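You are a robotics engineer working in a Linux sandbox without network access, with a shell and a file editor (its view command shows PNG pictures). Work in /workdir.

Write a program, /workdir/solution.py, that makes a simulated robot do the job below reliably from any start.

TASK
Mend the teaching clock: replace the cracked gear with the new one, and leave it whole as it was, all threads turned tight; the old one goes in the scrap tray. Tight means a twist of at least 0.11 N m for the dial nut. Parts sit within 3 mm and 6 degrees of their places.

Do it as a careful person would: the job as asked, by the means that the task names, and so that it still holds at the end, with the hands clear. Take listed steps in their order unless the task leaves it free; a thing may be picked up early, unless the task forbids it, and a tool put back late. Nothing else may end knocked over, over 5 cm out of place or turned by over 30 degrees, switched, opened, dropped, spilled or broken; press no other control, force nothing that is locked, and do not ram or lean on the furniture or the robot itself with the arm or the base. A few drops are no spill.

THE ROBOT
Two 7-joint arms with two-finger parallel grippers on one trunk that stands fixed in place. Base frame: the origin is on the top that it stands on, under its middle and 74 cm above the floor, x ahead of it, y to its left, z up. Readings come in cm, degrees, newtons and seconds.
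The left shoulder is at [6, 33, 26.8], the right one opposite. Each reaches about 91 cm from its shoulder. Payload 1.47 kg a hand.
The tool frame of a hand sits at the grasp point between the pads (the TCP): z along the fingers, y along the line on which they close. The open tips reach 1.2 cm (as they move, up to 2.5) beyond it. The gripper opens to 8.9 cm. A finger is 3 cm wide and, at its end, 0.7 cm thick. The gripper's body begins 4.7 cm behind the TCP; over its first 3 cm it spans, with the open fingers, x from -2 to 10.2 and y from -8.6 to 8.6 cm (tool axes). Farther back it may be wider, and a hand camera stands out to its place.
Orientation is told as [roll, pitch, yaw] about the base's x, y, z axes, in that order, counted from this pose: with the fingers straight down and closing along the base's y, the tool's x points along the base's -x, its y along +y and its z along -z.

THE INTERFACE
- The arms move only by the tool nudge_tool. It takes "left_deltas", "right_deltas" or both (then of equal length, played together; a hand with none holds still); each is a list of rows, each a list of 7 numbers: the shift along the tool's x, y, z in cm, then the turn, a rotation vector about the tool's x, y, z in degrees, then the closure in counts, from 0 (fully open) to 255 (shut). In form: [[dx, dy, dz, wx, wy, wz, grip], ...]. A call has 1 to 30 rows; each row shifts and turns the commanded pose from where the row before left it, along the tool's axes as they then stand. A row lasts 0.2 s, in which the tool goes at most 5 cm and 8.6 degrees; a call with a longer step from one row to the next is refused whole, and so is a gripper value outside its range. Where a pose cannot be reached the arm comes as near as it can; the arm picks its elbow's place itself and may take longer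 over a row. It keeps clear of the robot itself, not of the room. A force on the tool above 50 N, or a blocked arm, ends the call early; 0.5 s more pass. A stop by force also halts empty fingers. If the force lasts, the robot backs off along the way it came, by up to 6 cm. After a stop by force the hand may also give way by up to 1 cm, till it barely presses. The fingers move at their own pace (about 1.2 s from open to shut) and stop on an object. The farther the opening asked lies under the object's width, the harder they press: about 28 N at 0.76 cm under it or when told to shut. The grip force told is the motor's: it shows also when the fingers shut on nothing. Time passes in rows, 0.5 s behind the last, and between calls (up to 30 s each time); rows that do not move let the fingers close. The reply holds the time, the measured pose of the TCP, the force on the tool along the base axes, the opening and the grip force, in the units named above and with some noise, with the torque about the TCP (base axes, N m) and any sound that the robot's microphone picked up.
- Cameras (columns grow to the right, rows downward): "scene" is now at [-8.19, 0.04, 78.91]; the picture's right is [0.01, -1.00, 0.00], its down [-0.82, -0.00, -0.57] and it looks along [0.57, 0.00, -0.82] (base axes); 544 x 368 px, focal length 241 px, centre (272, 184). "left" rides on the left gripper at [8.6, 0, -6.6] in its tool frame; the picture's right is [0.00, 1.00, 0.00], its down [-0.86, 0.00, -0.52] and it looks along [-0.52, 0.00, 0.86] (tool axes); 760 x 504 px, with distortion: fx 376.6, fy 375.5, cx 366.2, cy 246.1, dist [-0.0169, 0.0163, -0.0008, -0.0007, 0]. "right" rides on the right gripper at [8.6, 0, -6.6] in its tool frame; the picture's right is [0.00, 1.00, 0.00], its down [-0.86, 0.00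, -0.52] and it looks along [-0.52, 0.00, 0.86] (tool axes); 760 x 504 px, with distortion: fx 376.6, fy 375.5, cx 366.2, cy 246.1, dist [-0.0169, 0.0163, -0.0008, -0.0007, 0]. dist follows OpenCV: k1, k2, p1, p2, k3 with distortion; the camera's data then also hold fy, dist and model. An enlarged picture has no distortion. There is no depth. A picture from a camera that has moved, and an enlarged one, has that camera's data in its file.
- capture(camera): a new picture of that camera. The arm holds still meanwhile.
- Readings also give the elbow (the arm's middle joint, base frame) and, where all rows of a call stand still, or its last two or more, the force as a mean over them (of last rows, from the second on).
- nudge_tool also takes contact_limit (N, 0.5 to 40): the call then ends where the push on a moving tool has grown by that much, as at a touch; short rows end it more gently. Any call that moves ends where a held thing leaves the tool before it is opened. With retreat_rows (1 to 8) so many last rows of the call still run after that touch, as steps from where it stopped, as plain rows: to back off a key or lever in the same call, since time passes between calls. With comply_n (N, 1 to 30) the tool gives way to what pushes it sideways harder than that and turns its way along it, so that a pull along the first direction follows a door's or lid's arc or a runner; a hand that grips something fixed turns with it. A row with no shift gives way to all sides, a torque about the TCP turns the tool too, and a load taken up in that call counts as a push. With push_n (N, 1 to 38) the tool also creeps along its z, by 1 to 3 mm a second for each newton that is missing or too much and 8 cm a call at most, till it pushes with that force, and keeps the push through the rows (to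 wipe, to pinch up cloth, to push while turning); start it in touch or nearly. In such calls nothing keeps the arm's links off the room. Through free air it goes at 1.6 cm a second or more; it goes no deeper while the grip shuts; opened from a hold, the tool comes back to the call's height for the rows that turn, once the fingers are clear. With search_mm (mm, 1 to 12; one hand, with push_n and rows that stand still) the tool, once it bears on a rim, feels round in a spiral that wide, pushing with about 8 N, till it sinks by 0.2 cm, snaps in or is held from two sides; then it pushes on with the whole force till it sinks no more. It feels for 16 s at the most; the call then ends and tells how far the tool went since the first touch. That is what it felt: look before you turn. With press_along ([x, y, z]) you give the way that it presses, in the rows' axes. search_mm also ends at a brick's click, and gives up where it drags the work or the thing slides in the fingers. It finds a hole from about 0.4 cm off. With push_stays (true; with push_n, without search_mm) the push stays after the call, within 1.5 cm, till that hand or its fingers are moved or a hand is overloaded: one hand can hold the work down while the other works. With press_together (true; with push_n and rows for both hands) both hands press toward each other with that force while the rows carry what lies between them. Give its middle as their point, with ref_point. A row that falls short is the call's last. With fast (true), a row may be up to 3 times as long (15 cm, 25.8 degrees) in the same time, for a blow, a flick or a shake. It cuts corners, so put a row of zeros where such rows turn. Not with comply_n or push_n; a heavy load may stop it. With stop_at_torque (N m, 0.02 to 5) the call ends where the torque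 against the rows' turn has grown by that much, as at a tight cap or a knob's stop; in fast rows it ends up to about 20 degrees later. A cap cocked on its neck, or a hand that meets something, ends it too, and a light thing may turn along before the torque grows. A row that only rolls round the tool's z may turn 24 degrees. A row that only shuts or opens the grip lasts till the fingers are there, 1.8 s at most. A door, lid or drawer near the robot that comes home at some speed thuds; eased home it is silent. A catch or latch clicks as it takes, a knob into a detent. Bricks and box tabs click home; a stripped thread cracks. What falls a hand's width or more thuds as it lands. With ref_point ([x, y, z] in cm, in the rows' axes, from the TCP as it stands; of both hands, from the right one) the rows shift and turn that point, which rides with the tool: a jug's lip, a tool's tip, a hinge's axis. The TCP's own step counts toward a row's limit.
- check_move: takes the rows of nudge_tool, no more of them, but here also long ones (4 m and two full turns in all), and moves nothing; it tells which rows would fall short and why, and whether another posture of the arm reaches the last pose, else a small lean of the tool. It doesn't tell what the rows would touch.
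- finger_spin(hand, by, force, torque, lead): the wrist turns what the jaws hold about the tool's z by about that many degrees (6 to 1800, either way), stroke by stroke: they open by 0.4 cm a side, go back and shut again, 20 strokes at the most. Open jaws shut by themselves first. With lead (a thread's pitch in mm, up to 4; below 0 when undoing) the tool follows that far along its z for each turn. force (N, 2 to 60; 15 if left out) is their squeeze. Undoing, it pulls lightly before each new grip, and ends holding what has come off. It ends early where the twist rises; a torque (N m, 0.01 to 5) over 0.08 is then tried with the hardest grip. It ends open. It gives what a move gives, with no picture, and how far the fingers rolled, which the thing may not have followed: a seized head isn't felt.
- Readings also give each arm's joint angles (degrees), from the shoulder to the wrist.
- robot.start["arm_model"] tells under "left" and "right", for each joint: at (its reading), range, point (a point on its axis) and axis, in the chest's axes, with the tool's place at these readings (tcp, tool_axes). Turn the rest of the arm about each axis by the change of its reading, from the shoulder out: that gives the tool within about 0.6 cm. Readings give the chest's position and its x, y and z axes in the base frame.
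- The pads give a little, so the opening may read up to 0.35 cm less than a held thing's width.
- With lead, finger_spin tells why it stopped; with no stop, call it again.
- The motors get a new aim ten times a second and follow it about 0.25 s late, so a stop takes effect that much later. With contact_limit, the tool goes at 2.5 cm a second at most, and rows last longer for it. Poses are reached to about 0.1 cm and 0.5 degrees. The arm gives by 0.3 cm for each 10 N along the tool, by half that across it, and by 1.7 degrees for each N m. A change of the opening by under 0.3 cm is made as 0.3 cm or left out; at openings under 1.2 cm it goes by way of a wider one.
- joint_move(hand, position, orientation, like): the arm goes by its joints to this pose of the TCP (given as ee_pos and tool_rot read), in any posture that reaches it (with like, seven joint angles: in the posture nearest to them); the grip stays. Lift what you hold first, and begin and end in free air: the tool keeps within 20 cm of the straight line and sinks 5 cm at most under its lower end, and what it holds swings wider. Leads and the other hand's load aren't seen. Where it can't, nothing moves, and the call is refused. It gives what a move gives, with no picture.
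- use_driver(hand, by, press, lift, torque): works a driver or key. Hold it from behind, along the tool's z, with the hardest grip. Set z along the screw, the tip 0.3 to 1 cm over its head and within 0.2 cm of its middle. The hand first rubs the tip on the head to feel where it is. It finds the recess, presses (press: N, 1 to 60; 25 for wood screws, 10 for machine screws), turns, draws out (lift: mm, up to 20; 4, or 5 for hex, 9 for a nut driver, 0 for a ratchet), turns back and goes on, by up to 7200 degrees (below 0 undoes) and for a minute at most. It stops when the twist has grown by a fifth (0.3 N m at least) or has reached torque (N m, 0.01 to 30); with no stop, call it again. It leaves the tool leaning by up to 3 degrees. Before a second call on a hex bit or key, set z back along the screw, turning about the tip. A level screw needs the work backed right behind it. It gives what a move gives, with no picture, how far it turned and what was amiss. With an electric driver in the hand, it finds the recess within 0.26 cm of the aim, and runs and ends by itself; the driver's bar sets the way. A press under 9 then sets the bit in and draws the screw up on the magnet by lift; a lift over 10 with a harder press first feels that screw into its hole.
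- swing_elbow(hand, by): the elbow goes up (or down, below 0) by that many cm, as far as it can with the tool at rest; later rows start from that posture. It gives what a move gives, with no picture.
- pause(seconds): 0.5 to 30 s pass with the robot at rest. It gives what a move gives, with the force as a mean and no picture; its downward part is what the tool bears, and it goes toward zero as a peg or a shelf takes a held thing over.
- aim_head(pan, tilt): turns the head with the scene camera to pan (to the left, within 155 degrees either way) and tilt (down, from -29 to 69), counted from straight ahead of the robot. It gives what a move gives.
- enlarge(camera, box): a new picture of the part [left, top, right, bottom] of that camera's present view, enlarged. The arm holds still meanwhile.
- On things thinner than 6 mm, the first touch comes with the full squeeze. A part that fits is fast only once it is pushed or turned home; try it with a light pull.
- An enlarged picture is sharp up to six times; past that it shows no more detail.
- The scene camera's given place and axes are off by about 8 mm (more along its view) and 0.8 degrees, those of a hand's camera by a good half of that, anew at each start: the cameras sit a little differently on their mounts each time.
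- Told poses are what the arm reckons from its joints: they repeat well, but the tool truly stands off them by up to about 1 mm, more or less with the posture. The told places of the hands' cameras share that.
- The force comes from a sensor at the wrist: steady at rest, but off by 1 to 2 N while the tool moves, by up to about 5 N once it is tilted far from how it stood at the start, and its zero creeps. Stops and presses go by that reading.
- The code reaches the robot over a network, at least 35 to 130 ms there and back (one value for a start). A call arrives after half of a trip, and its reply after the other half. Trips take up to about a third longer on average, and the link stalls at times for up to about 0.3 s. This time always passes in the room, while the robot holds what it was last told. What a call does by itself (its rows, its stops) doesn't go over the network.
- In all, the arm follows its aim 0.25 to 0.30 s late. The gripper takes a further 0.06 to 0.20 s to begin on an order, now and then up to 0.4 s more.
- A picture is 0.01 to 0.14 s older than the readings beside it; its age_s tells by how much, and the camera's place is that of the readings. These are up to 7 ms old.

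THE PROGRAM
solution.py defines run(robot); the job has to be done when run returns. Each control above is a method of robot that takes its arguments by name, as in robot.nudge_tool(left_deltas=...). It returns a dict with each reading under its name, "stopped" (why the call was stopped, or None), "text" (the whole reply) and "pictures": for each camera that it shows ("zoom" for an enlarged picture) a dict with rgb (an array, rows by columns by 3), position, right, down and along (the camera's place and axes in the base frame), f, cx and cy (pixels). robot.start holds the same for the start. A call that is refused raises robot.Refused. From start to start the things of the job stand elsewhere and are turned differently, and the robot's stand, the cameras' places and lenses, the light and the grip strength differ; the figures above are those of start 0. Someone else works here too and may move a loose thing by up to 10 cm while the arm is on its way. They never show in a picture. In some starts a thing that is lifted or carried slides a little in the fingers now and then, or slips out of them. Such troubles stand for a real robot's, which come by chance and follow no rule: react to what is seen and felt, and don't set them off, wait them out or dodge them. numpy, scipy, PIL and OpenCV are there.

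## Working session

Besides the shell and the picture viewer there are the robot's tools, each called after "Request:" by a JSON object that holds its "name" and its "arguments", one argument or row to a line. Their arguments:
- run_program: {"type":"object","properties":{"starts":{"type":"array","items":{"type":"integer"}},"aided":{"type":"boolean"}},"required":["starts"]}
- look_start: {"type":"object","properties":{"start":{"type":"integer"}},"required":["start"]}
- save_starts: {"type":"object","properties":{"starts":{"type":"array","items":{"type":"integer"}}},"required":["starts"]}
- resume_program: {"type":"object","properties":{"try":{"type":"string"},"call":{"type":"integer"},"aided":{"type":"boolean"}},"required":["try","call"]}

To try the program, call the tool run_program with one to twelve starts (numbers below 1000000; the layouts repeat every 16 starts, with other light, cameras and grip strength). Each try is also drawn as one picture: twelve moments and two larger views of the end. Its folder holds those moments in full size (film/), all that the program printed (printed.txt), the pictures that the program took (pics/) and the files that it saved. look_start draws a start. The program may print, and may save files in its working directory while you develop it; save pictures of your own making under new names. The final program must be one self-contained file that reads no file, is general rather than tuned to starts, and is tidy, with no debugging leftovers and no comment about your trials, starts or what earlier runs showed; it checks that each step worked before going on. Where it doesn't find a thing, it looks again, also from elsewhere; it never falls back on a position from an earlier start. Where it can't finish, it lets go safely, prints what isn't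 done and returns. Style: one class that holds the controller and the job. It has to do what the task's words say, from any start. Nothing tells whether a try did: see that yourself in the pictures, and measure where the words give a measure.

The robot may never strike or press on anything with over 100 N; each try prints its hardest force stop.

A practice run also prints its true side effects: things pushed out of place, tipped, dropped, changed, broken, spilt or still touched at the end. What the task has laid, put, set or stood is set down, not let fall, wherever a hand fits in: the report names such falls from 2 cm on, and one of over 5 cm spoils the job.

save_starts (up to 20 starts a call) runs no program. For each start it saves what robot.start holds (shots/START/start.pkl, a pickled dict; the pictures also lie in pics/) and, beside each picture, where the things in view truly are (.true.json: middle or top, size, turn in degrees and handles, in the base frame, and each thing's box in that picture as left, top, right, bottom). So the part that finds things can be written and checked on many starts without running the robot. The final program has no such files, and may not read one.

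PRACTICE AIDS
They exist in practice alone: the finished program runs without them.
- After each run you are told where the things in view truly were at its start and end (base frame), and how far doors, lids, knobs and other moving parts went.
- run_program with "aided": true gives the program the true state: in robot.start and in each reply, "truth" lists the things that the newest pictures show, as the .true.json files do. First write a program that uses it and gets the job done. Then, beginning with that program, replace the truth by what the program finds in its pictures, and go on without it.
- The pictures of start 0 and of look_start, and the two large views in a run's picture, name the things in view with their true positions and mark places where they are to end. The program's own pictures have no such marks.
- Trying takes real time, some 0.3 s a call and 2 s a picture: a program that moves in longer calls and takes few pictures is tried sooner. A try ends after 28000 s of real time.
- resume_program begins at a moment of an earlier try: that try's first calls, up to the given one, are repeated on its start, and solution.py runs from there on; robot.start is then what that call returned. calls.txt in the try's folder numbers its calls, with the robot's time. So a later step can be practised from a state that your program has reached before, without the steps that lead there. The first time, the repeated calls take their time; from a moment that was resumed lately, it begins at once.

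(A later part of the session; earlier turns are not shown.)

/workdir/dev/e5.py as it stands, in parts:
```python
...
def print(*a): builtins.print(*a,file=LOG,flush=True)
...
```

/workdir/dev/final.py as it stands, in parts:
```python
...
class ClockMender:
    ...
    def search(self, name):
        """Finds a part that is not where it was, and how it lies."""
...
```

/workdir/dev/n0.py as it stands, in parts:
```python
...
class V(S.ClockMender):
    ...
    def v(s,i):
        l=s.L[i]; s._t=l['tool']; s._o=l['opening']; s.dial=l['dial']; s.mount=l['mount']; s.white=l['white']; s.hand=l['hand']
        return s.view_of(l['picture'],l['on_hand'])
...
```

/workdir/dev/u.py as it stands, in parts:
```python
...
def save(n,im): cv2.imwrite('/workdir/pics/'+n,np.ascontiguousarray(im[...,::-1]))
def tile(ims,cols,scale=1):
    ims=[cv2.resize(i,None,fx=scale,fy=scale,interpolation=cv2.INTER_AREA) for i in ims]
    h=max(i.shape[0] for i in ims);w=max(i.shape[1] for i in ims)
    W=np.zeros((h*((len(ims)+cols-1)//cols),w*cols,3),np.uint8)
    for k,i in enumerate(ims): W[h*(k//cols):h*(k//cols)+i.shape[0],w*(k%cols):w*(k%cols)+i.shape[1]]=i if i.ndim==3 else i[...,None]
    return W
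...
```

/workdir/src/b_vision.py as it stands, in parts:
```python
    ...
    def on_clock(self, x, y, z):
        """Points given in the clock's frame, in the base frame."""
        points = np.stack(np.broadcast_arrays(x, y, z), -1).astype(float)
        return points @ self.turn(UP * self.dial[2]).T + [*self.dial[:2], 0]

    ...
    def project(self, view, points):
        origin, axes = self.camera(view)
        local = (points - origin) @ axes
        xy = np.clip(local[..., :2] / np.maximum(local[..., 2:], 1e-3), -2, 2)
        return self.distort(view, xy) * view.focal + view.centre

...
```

```bash
cd /workdir; awk '/slide_on\(new gear/{f=1} /= slide_on/{f=0} f' runs/035_start94/log.txt | cut -c1-190; echo; awk '/slide_on\(new gear/{f=1} /= slide_on/{f=0} f' runs/035_start95/log.txt | cut -c1-190; echo;  awk '/slide_on\(minute/{f=1} /= slide_on/{f=0} f' runs/035_start96/log.txt | cut -c1-190
```

```text
 > t=224 #149 slide_on(new gear)
  . #150 t=226.1 n7  <-0.13 -3.78 13.17|-179.7 -12.1 -60.2> roll 20 F[-0.1, 0.0, 0.1] Mz 0.01 op 1.60 ql42,24,-12,106,0,39,21  
  > t=226 #150 line_up(arr)
   = check_hold() (v26,True) hold [-0.35  0.1   3.58] [  5.4  -9.8 -59.8] at <-0.00 -4.17 9.60|-1.1 -0.8 -0.1>
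   = follow_dial(v26) None dial [55.21  5.55 49.71]
   . #153 t=227.3 n1  <-0.16 -3.92 12.94|179.8 -10.9 -60.1> roll 20 F[0.0, -0.2, 0.0] Mz 0.01 op 1.60 ql41,25,-11,105,1,41,20  
   . #154 t=228.5 n2  <-0.05 -3.82 8.15|-179.7 -10.7 -59.7> roll 20 F[-0.3, 0.0, 0.0] Mz 0.01 op 1.60 ql42,29,-13,106,3,35,19  
   = check_hold() (v28,True) hold [-0.29  0.03  3.55] [  5.5  -8.5 -59.8] at <0.12 -4.15 4.61|-0.5 -1.2 0.4>
   = follow_dial(v28) None dial [55.26  5.57 49.75]
   . #157 t=229.8 n1  <-0.14 -3.97 8.19|179.4 -9.6 -60.1> roll 19 F[0.0, 0.0, -0.1] Mz 0.00 op 1.60 ql41,30,-11,105,5,36,18  
   . #158 t=230.7 n1  <-0.00 -3.89 8.29|179.4 -9.6 -60.0> roll 19 F[-0.2, 0.0, -0.2] Mz 0.00 op 1.60 ql41,30,-12,105,5,36,18  
   . #159 t=231.5 n1  <-0.16 -3.84 8.13|180.0 -9.7 -59.6> roll 20 F[-0.1, 0.0, 0.0] Mz 0.00 op 1.60 ql42,30,-12,105,4,36,19  
   . #160 t=232.3 n1  <-0.14 -3.95 8.28|179.4 -9.6 -60.1> roll 19 F[-0.1, 0.2, 0.0] Mz -0.01 op 1.60 ql41,30,-11,105,5,36,18  
   . #161 t=233.2 n1  <-0.07 -3.78 8.11|179.4 -9.6 -59.5> roll 20 F[-0.2, 0.2, 0.0] Mz 0.00 op 1.60 ql41,30,-12,106,5,36,18  
  = line_up True
  . #162 t=235.7 n13 cont=4 <-0.09 -3.94 7.10|179.4 -9.7 -59.5> roll 20 F[0.6, -0.1, 1.2] Mz 0.00 op 1.60 ql41,31,-11,106,5,35,18 STOP the force on the tool changed by as mu 
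  . #163 t=237.1 n7 cont=4 <-0.09 -3.94 7.10|179.4 -9.7 -59.5> roll 20 F[0.7, -0.7, 0.9] Mz 0.00 op 1.60 ql41,31,-11,106,5,35,18 STOP the force on the tool changed by as mu 
  . #164 t=248.3 n3 push=7sear=3 <-0.16 -3.84 7.08|179.9 -10.1 -60.5> roll 19 F[-0.2, -0.8, 1.3] Mz 0.00 op 1.60 ql41,31,-11,106,4,34,18 STOP it sank and bears again, or is held fr 
  . #165 t=249.6 n7 cont=4 <-0.17 -3.85 7.07|179.9 -10.1 -60.5> roll 19 F[0.4, -0.6, 0.9] Mz 0.00 op 1.60 ql41,31,-11,106,4,34,18 STOP the force on the tool changed by as mu 
  . #166 t=258.2 n3 push=7sear=3 <-0.29 -3.80 7.00|-179.0 -12.0 -60.4> roll 20 F[0.5, -1.0, 0.6] Mz 0.00 op 1.60 ql42,30,-12,108,2,32,21 STOP it sank and bears again, or is held fr 
  . #167 t=259.5 n7 cont=4 <-0.30 -3.80 7.01|-179.0 -11.9 -60.4> roll 20 F[0.1, -0.7, 0.9] Mz 0.01 op 1.60 ql42,30,-12,108,2,32,21 STOP the force on the tool changed by as mu 
  . #168 t=268.4 n3 push=7sear=3 <-0.31 -3.79 6.99|-178.5 -13.6 -60.6> roll 20 F[0.7, -0.3, 1.2] Mz 0.00 op 1.60 ql44,30,-13,109,-0,30,22 STOP it sank and bears again, or is held fr 
  . #169 t=269.6 n7 cont=4 <-0.32 -3.80 6.98|-178.5 -13.6 -60.6> roll 20 F[0.3, 0.0, 0.9] Mz -0.01 op 1.60 ql44,30,-13,109,-0,30,22 STOP the force on the tool changed by as mu 
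  . #170 t=278.6 n3 push=7sear=3 <-0.38 -3.75 6.94|-178.1 -15.2 -60.4> roll 20 F[0.4, -0.9, 1.1] Mz 0.00 op 1.60 ql45,29,-14,111,-2,27,24 STOP it sank and bears again, or is held fr 
  . #171 t=279.8 n6 cont=4 <-0.38 -3.75 6.95|-178.1 -15.2 -60.4> roll 20 F[0.4, -0.5, 0.8] Mz -0.01 op 1.60 ql45,29,-14,111,-2,27,24 STOP the force on the tool changed by as mu 
  . #172 t=287.3 n3 push=7sear=3 <-0.33 -3.65 6.28|-178.9 -15.2 -59.7> roll 20 F[-0.1, 0.1, 0.8] Mz 0.00 op 1.60 ql44,30,-13,111,-1,26,24 STOP it sank and bears again, or is held fr 
  . #173 t=288.6 n2 cont=4 <-0.33 -3.66 6.28|-178.9 -15.2 -59.7> roll 20 F[0.1, -0.1, 0.9] Mz 0.01 op 1.60 ql44,30,-13,111,-1,26,24 STOP the force on the tool changed by as mu 

 > t=228 #150 slide_on(new gear)
  . #151 t=230.4 n7  <-0.26 -3.67 13.33|179.8 -11.9 -59.9> roll 18 F[-0.5, 0.0, -0.3] Mz -0.01 op 1.60 ql41,23,-12,106,1,39,19  
  > t=230 #151 line_up(arr)
   = check_hold() (v26,True) hold [-0.26  0.11  3.64] [  5.7 -11.1 -59.8] at <-0.11 -4.16 9.71|-0.4 0.7 0.1>
   = follow_dial(v26) None dial [55.55  5.95 48.47]
   . #154 t=231.9 n2  <-0.13 -3.80 8.31|-179.5 -12.1 -60.1> roll 18 F[0.0, 0.1, 0.1] Mz -0.02 op 1.60 ql41,29,-11,108,1,33,19  
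   = check_hold() (v28,True) hold [-0.31  0.08  3.62] [  5.  -10.3 -59.9] at <0.05 -4.22 4.70|-1.2 -0.3 0.0>
   = follow_dial(v28) None dial [55.54  5.95 48.52]
   . #157 t=233.2 n1  <-0.13 -3.84 8.28|-179.2 -11.0 -60.2> roll 18 F[-0.1, -0.1, 0.0] Mz -0.01 op 1.60 ql41,29,-11,106,2,35,19  
  = line_up True
  . #158 t=234.8 n14 cont=4 <-0.13 -3.86 7.89|-179.2 -11.0 -60.2> roll 18 F[-0.5, -0.2, 0.5] Mz 0.02 op 1.60 ql41,30,-11,106,2,34,19 STOP the force on the tool changed by as mu 
  . #159 t=235.8 n1  <-0.12 -3.85 8.32|-179.2 -11.0 -60.2> roll 18 F[0.3, 0.0, 0.1] Mz -0.01 op 1.60 ql41,29,-11,106,1,35,19  
  > t=236 #159 line_up(arr)
   = check_hold() (v30,True) hold [-0.29  0.1   3.61] [  5.5 -10.7 -59.8] at <0.04 -4.23 4.72|0.6 0.0 -0.0>
   = follow_dial(v30) None dial [55.55  5.94 48.5 ]
   . #162 t=237.1 n1  <-0.20 -3.75 8.31|-179.2 -11.0 -60.2> roll 18 F[0.1, -0.2, 0.4] Mz 0.00 op 1.60 ql41,29,-11,107,1,35,19  
   . #163 t=237.9 n1  <-0.13 -3.82 8.21|-179.6 -11.6 -60.1> roll 18 F[-0.1, -0.3, 0.3] Mz -0.01 op 1.60 ql40,29,-11,107,2,34,19  
   . #164 t=238.8 n1  <-0.12 -3.80 8.28|-179.6 -11.6 -60.1> roll 18 F[-0.2, -0.6, 0.1] Mz -0.01 op 1.60 ql40,29,-11,107,2,34,19  
   . #165 t=239.6 n1  <-0.21 -3.73 8.27|-179.6 -11.6 -60.1> roll 18 F[0.0, -0.3, 0.1] Mz 0.00 op 1.60 ql41,29,-11,107,2,34,19  
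   . #166 t=240.5 n1  <-0.14 -3.81 8.18|-179.1 -11.5 -60.2> roll 18 F[-0.3, -0.5, 0.0] Mz -0.01 op 1.60 ql41,29,-11,107,1,34,19  
  = line_up True
  . #167 t=241.9 n14 cont=4 <-0.16 -3.82 7.85|-179.1 -11.4 -60.2> roll 18 F[-0.3, -0.2, 0.3] Mz -0.01 op 1.60 ql41,29,-11,107,1,34,19 STOP the force on the tool changed by as mu 
  . #168 t=245.4 n3 push=7sear=3 <-0.15 -3.89 7.12|-179.2 -11.1 -60.2> roll 18 F[-0.2, -0.1, 1.1] Mz -0.01 op 1.60 ql40,30,-11,107,2,33,19 STOP it sank and bears again, or is held fr 
  . #169 t=246.7 n7 cont=4 <-0.15 -3.89 7.12|-179.2 -11.1 -60.2> roll 18 F[-0.1, -0.1, 0.6] Mz -0.01 op 1.60 ql40,30,-11,107,2,33,19 STOP the force on the tool changed by as mu 
  . #170 t=254.0 n3 push=7sear=3 <-0.21 -3.79 6.44|-178.9 -10.8 -60.3> roll 18 F[-0.3, 0.0, 1.1] Mz -0.01 op 1.60 ql40,31,-10,107,1,33,19 STOP it sank and bears again, or is held fr 
  . #171 t=255.3 n3 cont=4 <-0.21 -3.81 6.44|-178.9 -10.8 -60.3> roll 18 F[-0.6, -0.1, 1.3] Mz -0.01 op 1.60 ql40,31,-10,106,1,33,19 STOP the force on the tool changed by as mu 

 > t=292 #196 slide_on(minute hand)
  . #197 t=293.5 n6  <0.01 -0.05 13.22|179.6 -0.1 90.1> roll 97 F[0.1, 0.2, 0.4] Mz 0.01 op 2.21 qr-22,18,58,121,-20,50,-83  
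  > t=294 #197 line_up(arr)
   = check_hold() (v38,True) hold [0.02 0.03 2.74] [0.3 1.3 0.4] at <0.06 -0.02 10.48|-0.1 -1.4 89.7>
   = follow_dial(v38) None dial [46.5  -6.01 40.95]
   . #200 t=294.6 n1  <0.01 0.01 12.87|180.0 1.2 90.6> roll 98 F[-0.1, 0.1, 0.3] Mz 0.01 op 2.21 qr-20,18,58,121,-22,51,-82  
   . #201 t=295.5 n1  <-0.03 0.07 11.30|179.5 1.5 90.5> roll 98 F[-0.1, 0.0, 0.6] Mz 0.00 op 2.21 qr-19,20,56,122,-24,48,-80  
   = check_hold() (v40,True) hold [ 0.01 -0.01  2.76] [0.5 1.2 0.4] at <-0.01 0.01 8.54|0.0 0.3 90.1>
   = follow_dial(v40) None dial [46.49 -5.99 40.97]
  = line_up True
  . #204 t=300.2 n18 cont=4 <0.02 0.05 8.78|179.5 1.5 90.4> roll 98 F[0.2, -0.2, 1.0] Mz 0.01 op 2.21 qr-16,23,53,123,-28,45,-77 STOP the force on the tool changed by as mu 
```

```bash
cd /workdir/dev; export OMP_NUM_THREADS=1; cat > n58.py <<'E'
from n0 import *
ims=[]
for r,i in (('035_start94',26),('035_start94',28),('035_start94',30),('035_start95',26),('035_start95',32),('035_start96',28)):
    m=V(r); v=m.v(i); c=m.project(v,m.on_clock(0,-1.5,3.2)).astype(int); im=np.pad(v.rgb.astype(np.uint8),((200,200),(200,200),(0,0)))
    ims.append(cv2.resize(im[c[1]+200-100:c[1]+200+100,c[0]+200-150:c[0]+200+150],None,fx=2.2,fy=2.2,interpolation=cv2.INTER_CUBIC))
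save('c.png',tile(ims,2,1))
E
python n58.py
python - <<'E'
import glob,re
for f in sorted(glob.glob('/workdir/runs/03[15]_*/log.txt')):
    s=open(f).read()
    out=[]
    for n in ('new gear','hour hand','minute hand'):
        for b in re.findall(r'> t=\d+ #\d+ slide_on\(%s\)(.*?)[=!] slide_on'%n,s,re.S):
            z=[(('S' if 'sear' in l else '')+re.search(r'<\S+ \S+ (\S+)\|',l).group(1)) for l in b.split('\n') if 'cont=4' in l or 'sear' in l]
            out.append(n[:1]+':'+' '.join(z))
    print(f.split('/')[3][4:],' | '.join(out))
E
```

```text
start80 n:7.93 6.48 | h:7.18 7.18 | m:10.90 10.91 S8.75 8.75
start81 n:7.32 7.28 S6.30 6.30 | h:7.28 | m:10.98 8.86
start82 n:6.39 | h:7.18 | m:8.77
start83 n:6.22 | h:7.34 | m:10.86 10.81 S8.67 8.67
start84 n:6.12 | h:7.22 | m:8.76
start85 n:6.37 | h:7.22 | m:8.78
start86 n:6.09 | h:8.62 8.14 S7.18 7.18 | m:8.83
start87 n:6.18 | h:7.28 | m:8.78
start88 n:7.59 6.19 | h:7.26 | m:10.92 10.92 S8.70 8.69
start89 n:7.96 7.96 S6.53 6.53 | h:10.85 7.18 | m:10.93 10.90 S8.73 8.72
start90 n:6.11 | h:7.12 7.13 | m:8.83
start91 n:7.69 6.32 | h:7.06 7.07 | m:8.82
start100 n:6.26 | h:7.26 | m:9.89 8.77
start104 n:6.14 | h:7.16 | m:10.95 10.91 S8.76 8.76
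start105 n:8.00 7.99 S6.54 6.54 | h:7.27 | m:10.89 10.90 S8.70 8.69
start107 n:6.39 | h:11.43 7.18 7.19 | m:10.88 10.92 S8.75 8.75
start92 n:7.09 6.13 | h:7.16 | m:8.70
start93 n:7.80 7.79 S6.38 6.37 | h:8.33 7.15 | m:8.71
start94 n:7.10 7.10 S7.08 7.07 S7.00 7.01 S6.99 6.98 S6.94 6.95 S6.28 6.28 | h:7.25 | m:11.12 11.13 S10.52 10.52 S10.40 10.40 S10.37 10.37 S10.31 10.31 S10.19 10.19 S9.83 | m:11.06 11.07 S8.79 8.87
start95 n:7.89 7.85 S7.12 7.12 S6.44 6.44 | h:7.84 7.14 | m:11.12 11.16 S8.88 8.87
start96 n:7.16 7.15 S6.13 6.13 | h:7.25 | m:8.78
start97 n:7.79 6.57 | h:7.76 7.18 | m:8.78
start98 n:6.11 | h:7.33 | m:8.80
start99 n:7.51 6.07 | h:7.17 7.18 | m:10.79 10.81 S8.69 8.69
```

View /workdir/pics/c.png

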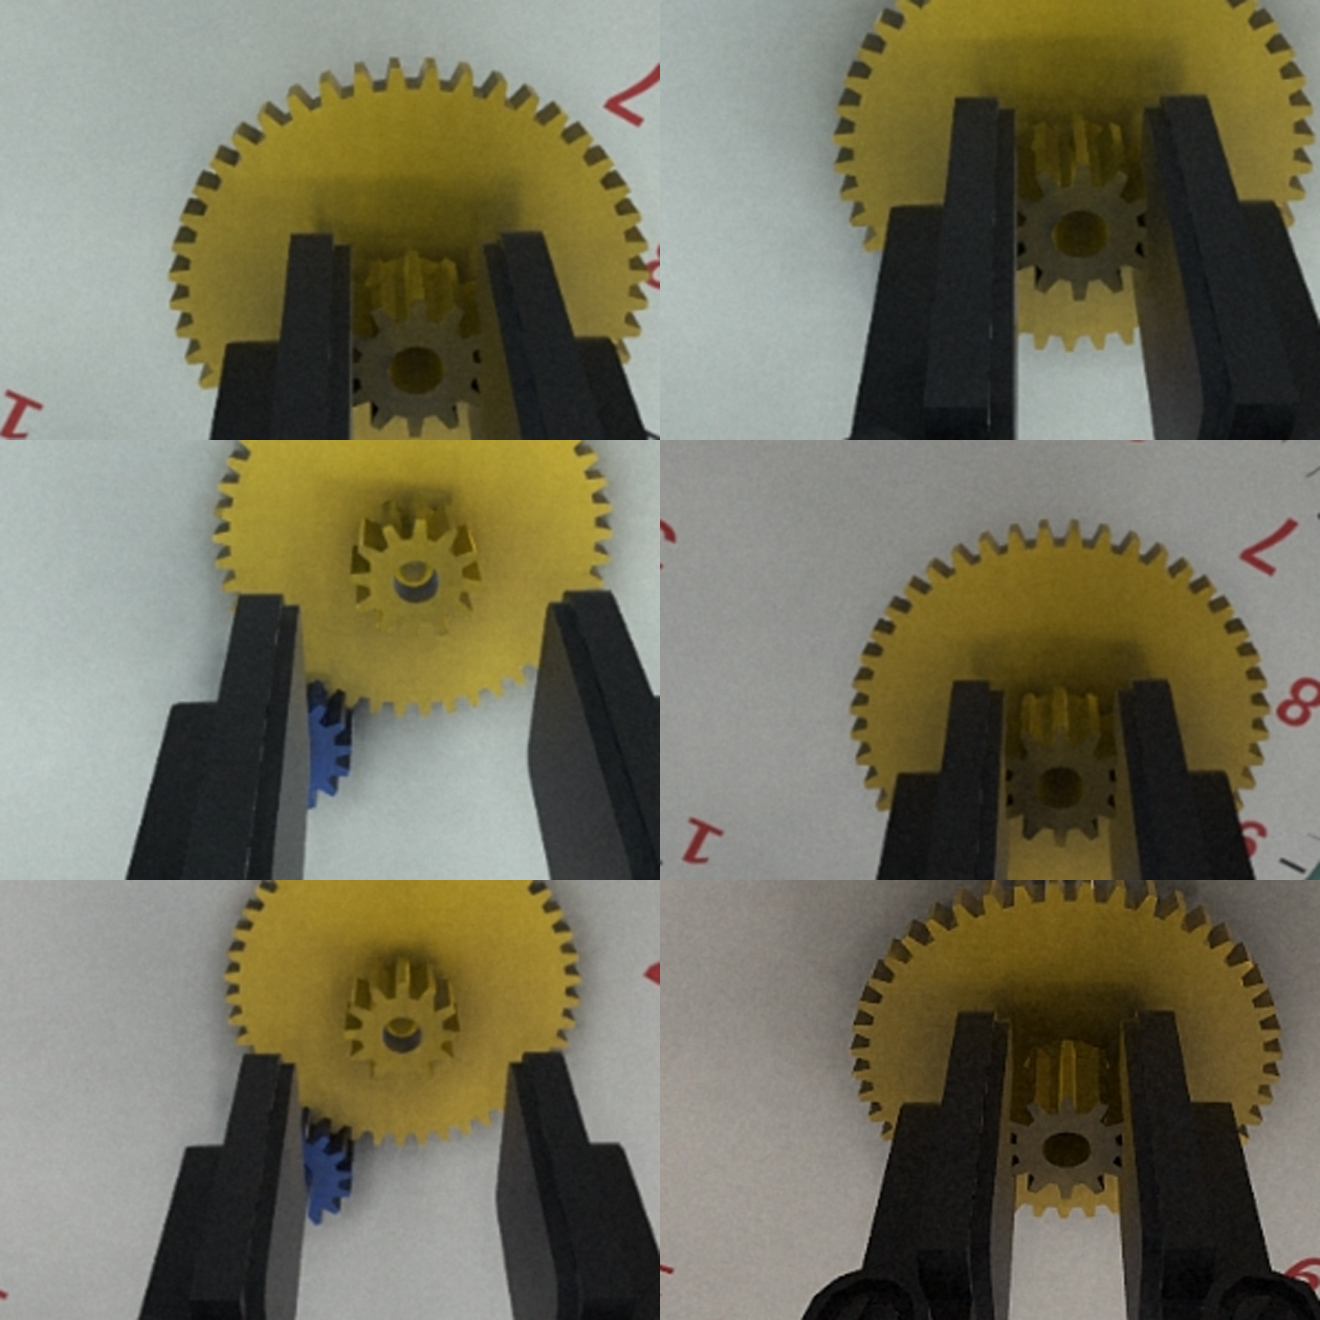

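```bash
cd /workdir; ls; cat build.sh; wc -l src/*.py; cat src/a_head.py src/a_head2.py
```

```text
__pycache__
build.sh
dev
pics
runs
shots
solution.py
src
src_v1
src_v2
src_v3
src_v4
src_v5
start0
#!/bin/bash
cd /workdir/src
cat a_head.py a_head2.py b_vision.py c_find.py d_motion.py e_leaflet.py f_job.py > /workdir/dev/final.py
if [ "$1" = final ]; then cp /workdir/dev/final.py /workdir/solution.py; else cat /workdir/dev/final.py z_dev.py $1 > /workdir/solution.py; fi
python -m py_compile /workdir/solution.py && wc -l /workdir/dev/final.py
   91 src/a_head.py
   23 src/a_head2.py
  371 src/b_vision.py
  132 src/c_find.py
  833 src/d_motion.py
  191 src/e_leaflet.py
  112 src/f_job.py
   63 src/z_dev.py
 1816 total
"""Mends the teaching clock: swaps the cracked gear for the new one and rebuilds the dial.

Lengths are in cm, angles in degrees. A pose is a pair (position, rotation matrix) in the base
frame. The clock's frame has x toward the 3 and y toward the 12. A part's frame lies in the middle
of its underside, with z along its bore and x along its pointer.
"""
from collections import namedtuple
from contextlib import contextmanager, suppress
from functools import cache
from itertools import combinations, product
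from types import SimpleNamespace

import cv2
import numpy as np
from scipy.ndimage import gaussian_filter1d
from scipy.optimize import least_squares
from scipy.spatial.transform import Rotation

NUT, MINUTE, HOUR, OLD_GEAR, NEW_GEAR = "dial nut", "minute hand", "hour hand", "cracked gear", "new gear"
MENDED = [NEW_GEAR, HOUR, MINUTE, NUT]       # what sits on the mended clock, from below
YELLOW = {NUT, OLD_GEAR, NEW_GEAR}           # parts that are hard to tell apart by their colour

# A way to take a part that lies rolled so far about its x: the width between the fingers, the spot
# between their tips and the headings open to the hand. A makeshift grip only serves to move it aside.
Grip = namedtuple("Grip", "roll width spot headings makeshift", defaults=[False])
ANY, ALONG, ENDS = range(0, 360, 15), (0, 180, -15, 15, 165, 195), (0, 180)

# hue, saturation, shade: its colour.  discs: (radius, bottom, top).
# pointer: (half width, neck, barb, tip, bottom, top).  grips: the one for mounting comes first.
# handle: (x, z) of the other hand's finger tips when that takes it by its flat end.
# seat, turn: its place on the clock.  pin: height of the top of the pin that it slides over.
GEAR = dict(discs=[(3.24, 0.05, 0.45), (0.95, 0, 2.1)], pointer=None,
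            grips=[Grip(0, 1.6, (0, 0, 0.8), ANY), Grip(180, 6.4, (0, 0, 1.05), ANY)],
            handle=(1.8, 0.25), seat=(0, -4.2, 2.8), turn=0, pin=4.4)
PARTS = {
    NUT: SimpleNamespace(
        hue=(25, 56), saturation=0.45, shade=(0.55, 1), discs=[(1.37, 0, 1.17)], pointer=None,
        grips=[Grip(0, 2.7, (0, 0, 0.25), ANY), Grip(0, 2.7, (0, 0, 0.65), ANY, True),
               Grip(90, 1.17, (0, -0.2, 0.58), ENDS, True)],
        seat=(0, 0, 7.2), turn=0, pin=8.3),
    MINUTE: SimpleNamespace(
        hue=(205, 250), saturation=0.33, shade=(0.4, 1), discs=[(1.08, 0, 1.07)],
        pointer=(0.3, 7.58, 0.61, 9.18, 0.12, 0.44),
        grips=[Grip(0, 2.2, (0, 0, 0.25), ALONG), Grip(180, 2.2, (0, 0, 0.8), ALONG),
               Grip(0, 2.2, (0, 0, 0.56), ANY, True),
               *[Grip(roll, width, (x, y, z), ENDS, True) for x in (3, 4.4, 5.8) for roll, width, y, z in (
                   (0, 0.6, 0, 0.12), (180, 0.6, 0, 0.48), (90, 0.32, -0.35, 0.28), (-90, 0.32, 0.35, 0.28))]],
        handle=(6.2, 0.28), seat=(0, 0, 5.98), turn=90, pin=8.3),
    HOUR: SimpleNamespace(
        hue=(338, 374), saturation=0.33, shade=(0.4, 1), discs=[(3.44, 0.03, 0.47), (1.1, 0, 2.1)],
        pointer=(0.45, 4.6, 0.82, 6.21, 1.27, 1.57),
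        grips=[Grip(0, 2.2, (0, 0, 0.75), ALONG), Grip(180, 6.8, (0, 0, 1.05), ALONG),
               Grip(0, 1.6, (5.2, 0, 1.0), ENDS, True), Grip(180, 1.6, (5.2, 0, 1.6), ENDS, True)],
        handle=(3.9, 1.42), seat=(0, 0, 3.82), turn=0, pin=8.3),
    OLD_GEAR: SimpleNamespace(hue=(40, 64), saturation=0.27, shade=(0.3, 0.58), **GEAR),
    NEW_GEAR: SimpleNamespace(hue=(38, 62), saturation=0.42, shade=(0.58, 1), **GEAR),
}

BOARD_Z, FACE_Z, TRAY_Z = 0.8, 2.8, 1.2      # heights of the board, the dial's face, the tray's floor
BOARD_HALF = np.array([30.5, 15.0])
ELBOW_ROOM = np.array([46.0, 78.0])          # nothing is carried farther from the dial, for there may be walls
FACE_RADIUS, DIAL_RADIUS, TRAY_HALF = 10.79, 11.6, 5.5
LEAF_LENGTH, PANEL = 42, 29.7                # the printed panel of the leaflet that stands behind the board
PITCH = 0.125                                # of the nut's thread
TIGHT, TIGHTEN_TO = 0.11, 0.175              # N m

LYING = [0.6, 0.6, 0.04, 2, 2, 6]            # how far a part that lies at rest may be off its known pose
SEATED = [0.04, 0.04, 0.4, 1.5, 1.5, 8]      # and one that sits on its pin

TIP = 2.55                                   # the nearly shut finger tips reach this far beyond the TCP
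HOVER = 2.8                                  # the hand looks at a part from so far above its grasp
TRAVEL_Z = 13.2                              # TCP height at which a held part clears the arbor
WRIST_RANGE = 145                            # roll either way from "camera away from the shoulder"
AHEAD = np.array([48.0, 0.0, 0.0])           # a spot on the table that both hands reach with ease
UP = np.array([0.0, 0.0, 1.0])
FINGERS_DOWN = np.diag([-1.0, 1.0, -1.0])    # the tool's axes at roll, pitch and yaw zero


class Trouble(Exception):
    """A step did not work and the job cannot go on."""


class Slipped(Trouble):
    """The part is no longer held well; it has to be found and taken anew."""


class Blocked(Trouble):
    """The arm met something where it expected free air."""


class ClockMender:
    def __init__(self, robot):
        self.robot = robot
        self.state = robot.start
        self.hand = "right"
        self.grip = {"left": 0, "right": 0}
        self.span = 69.0                     # how far from the shoulder the wrist may go without need
        self.mount = np.zeros(6)             # error of the hand camera's place and axes
        self.white = np.ones(3)              # colour of the dial's face
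        self.dial = None                     # x, y and turn of the dial
        self.tray = None
        self.bare = None                     # points of the board, and their distance from anything on it
        self.poses = {}                      # where each part was seen last
        self.stack = [OLD_GEAR, HOUR, MINUTE, NUT]     # what sits on the clock, from below
        self.misfits = set()                 # parts on the clock that do not sit right
        self.strays = set()                  # parts that got away and lie nobody knows how
        self.balked = []                     # tool poses at which the fingers did not get around a part
        self.held = None
        self.taken = None                    # the grip on the held part
        self.hold = None                     # pose of the held part in the tool's frame
        self.leaflet_way = []                # poses and postures by which the other hand took a fallen leaflet aside
        self.scrapped = False
        self.twist = 0.0
```

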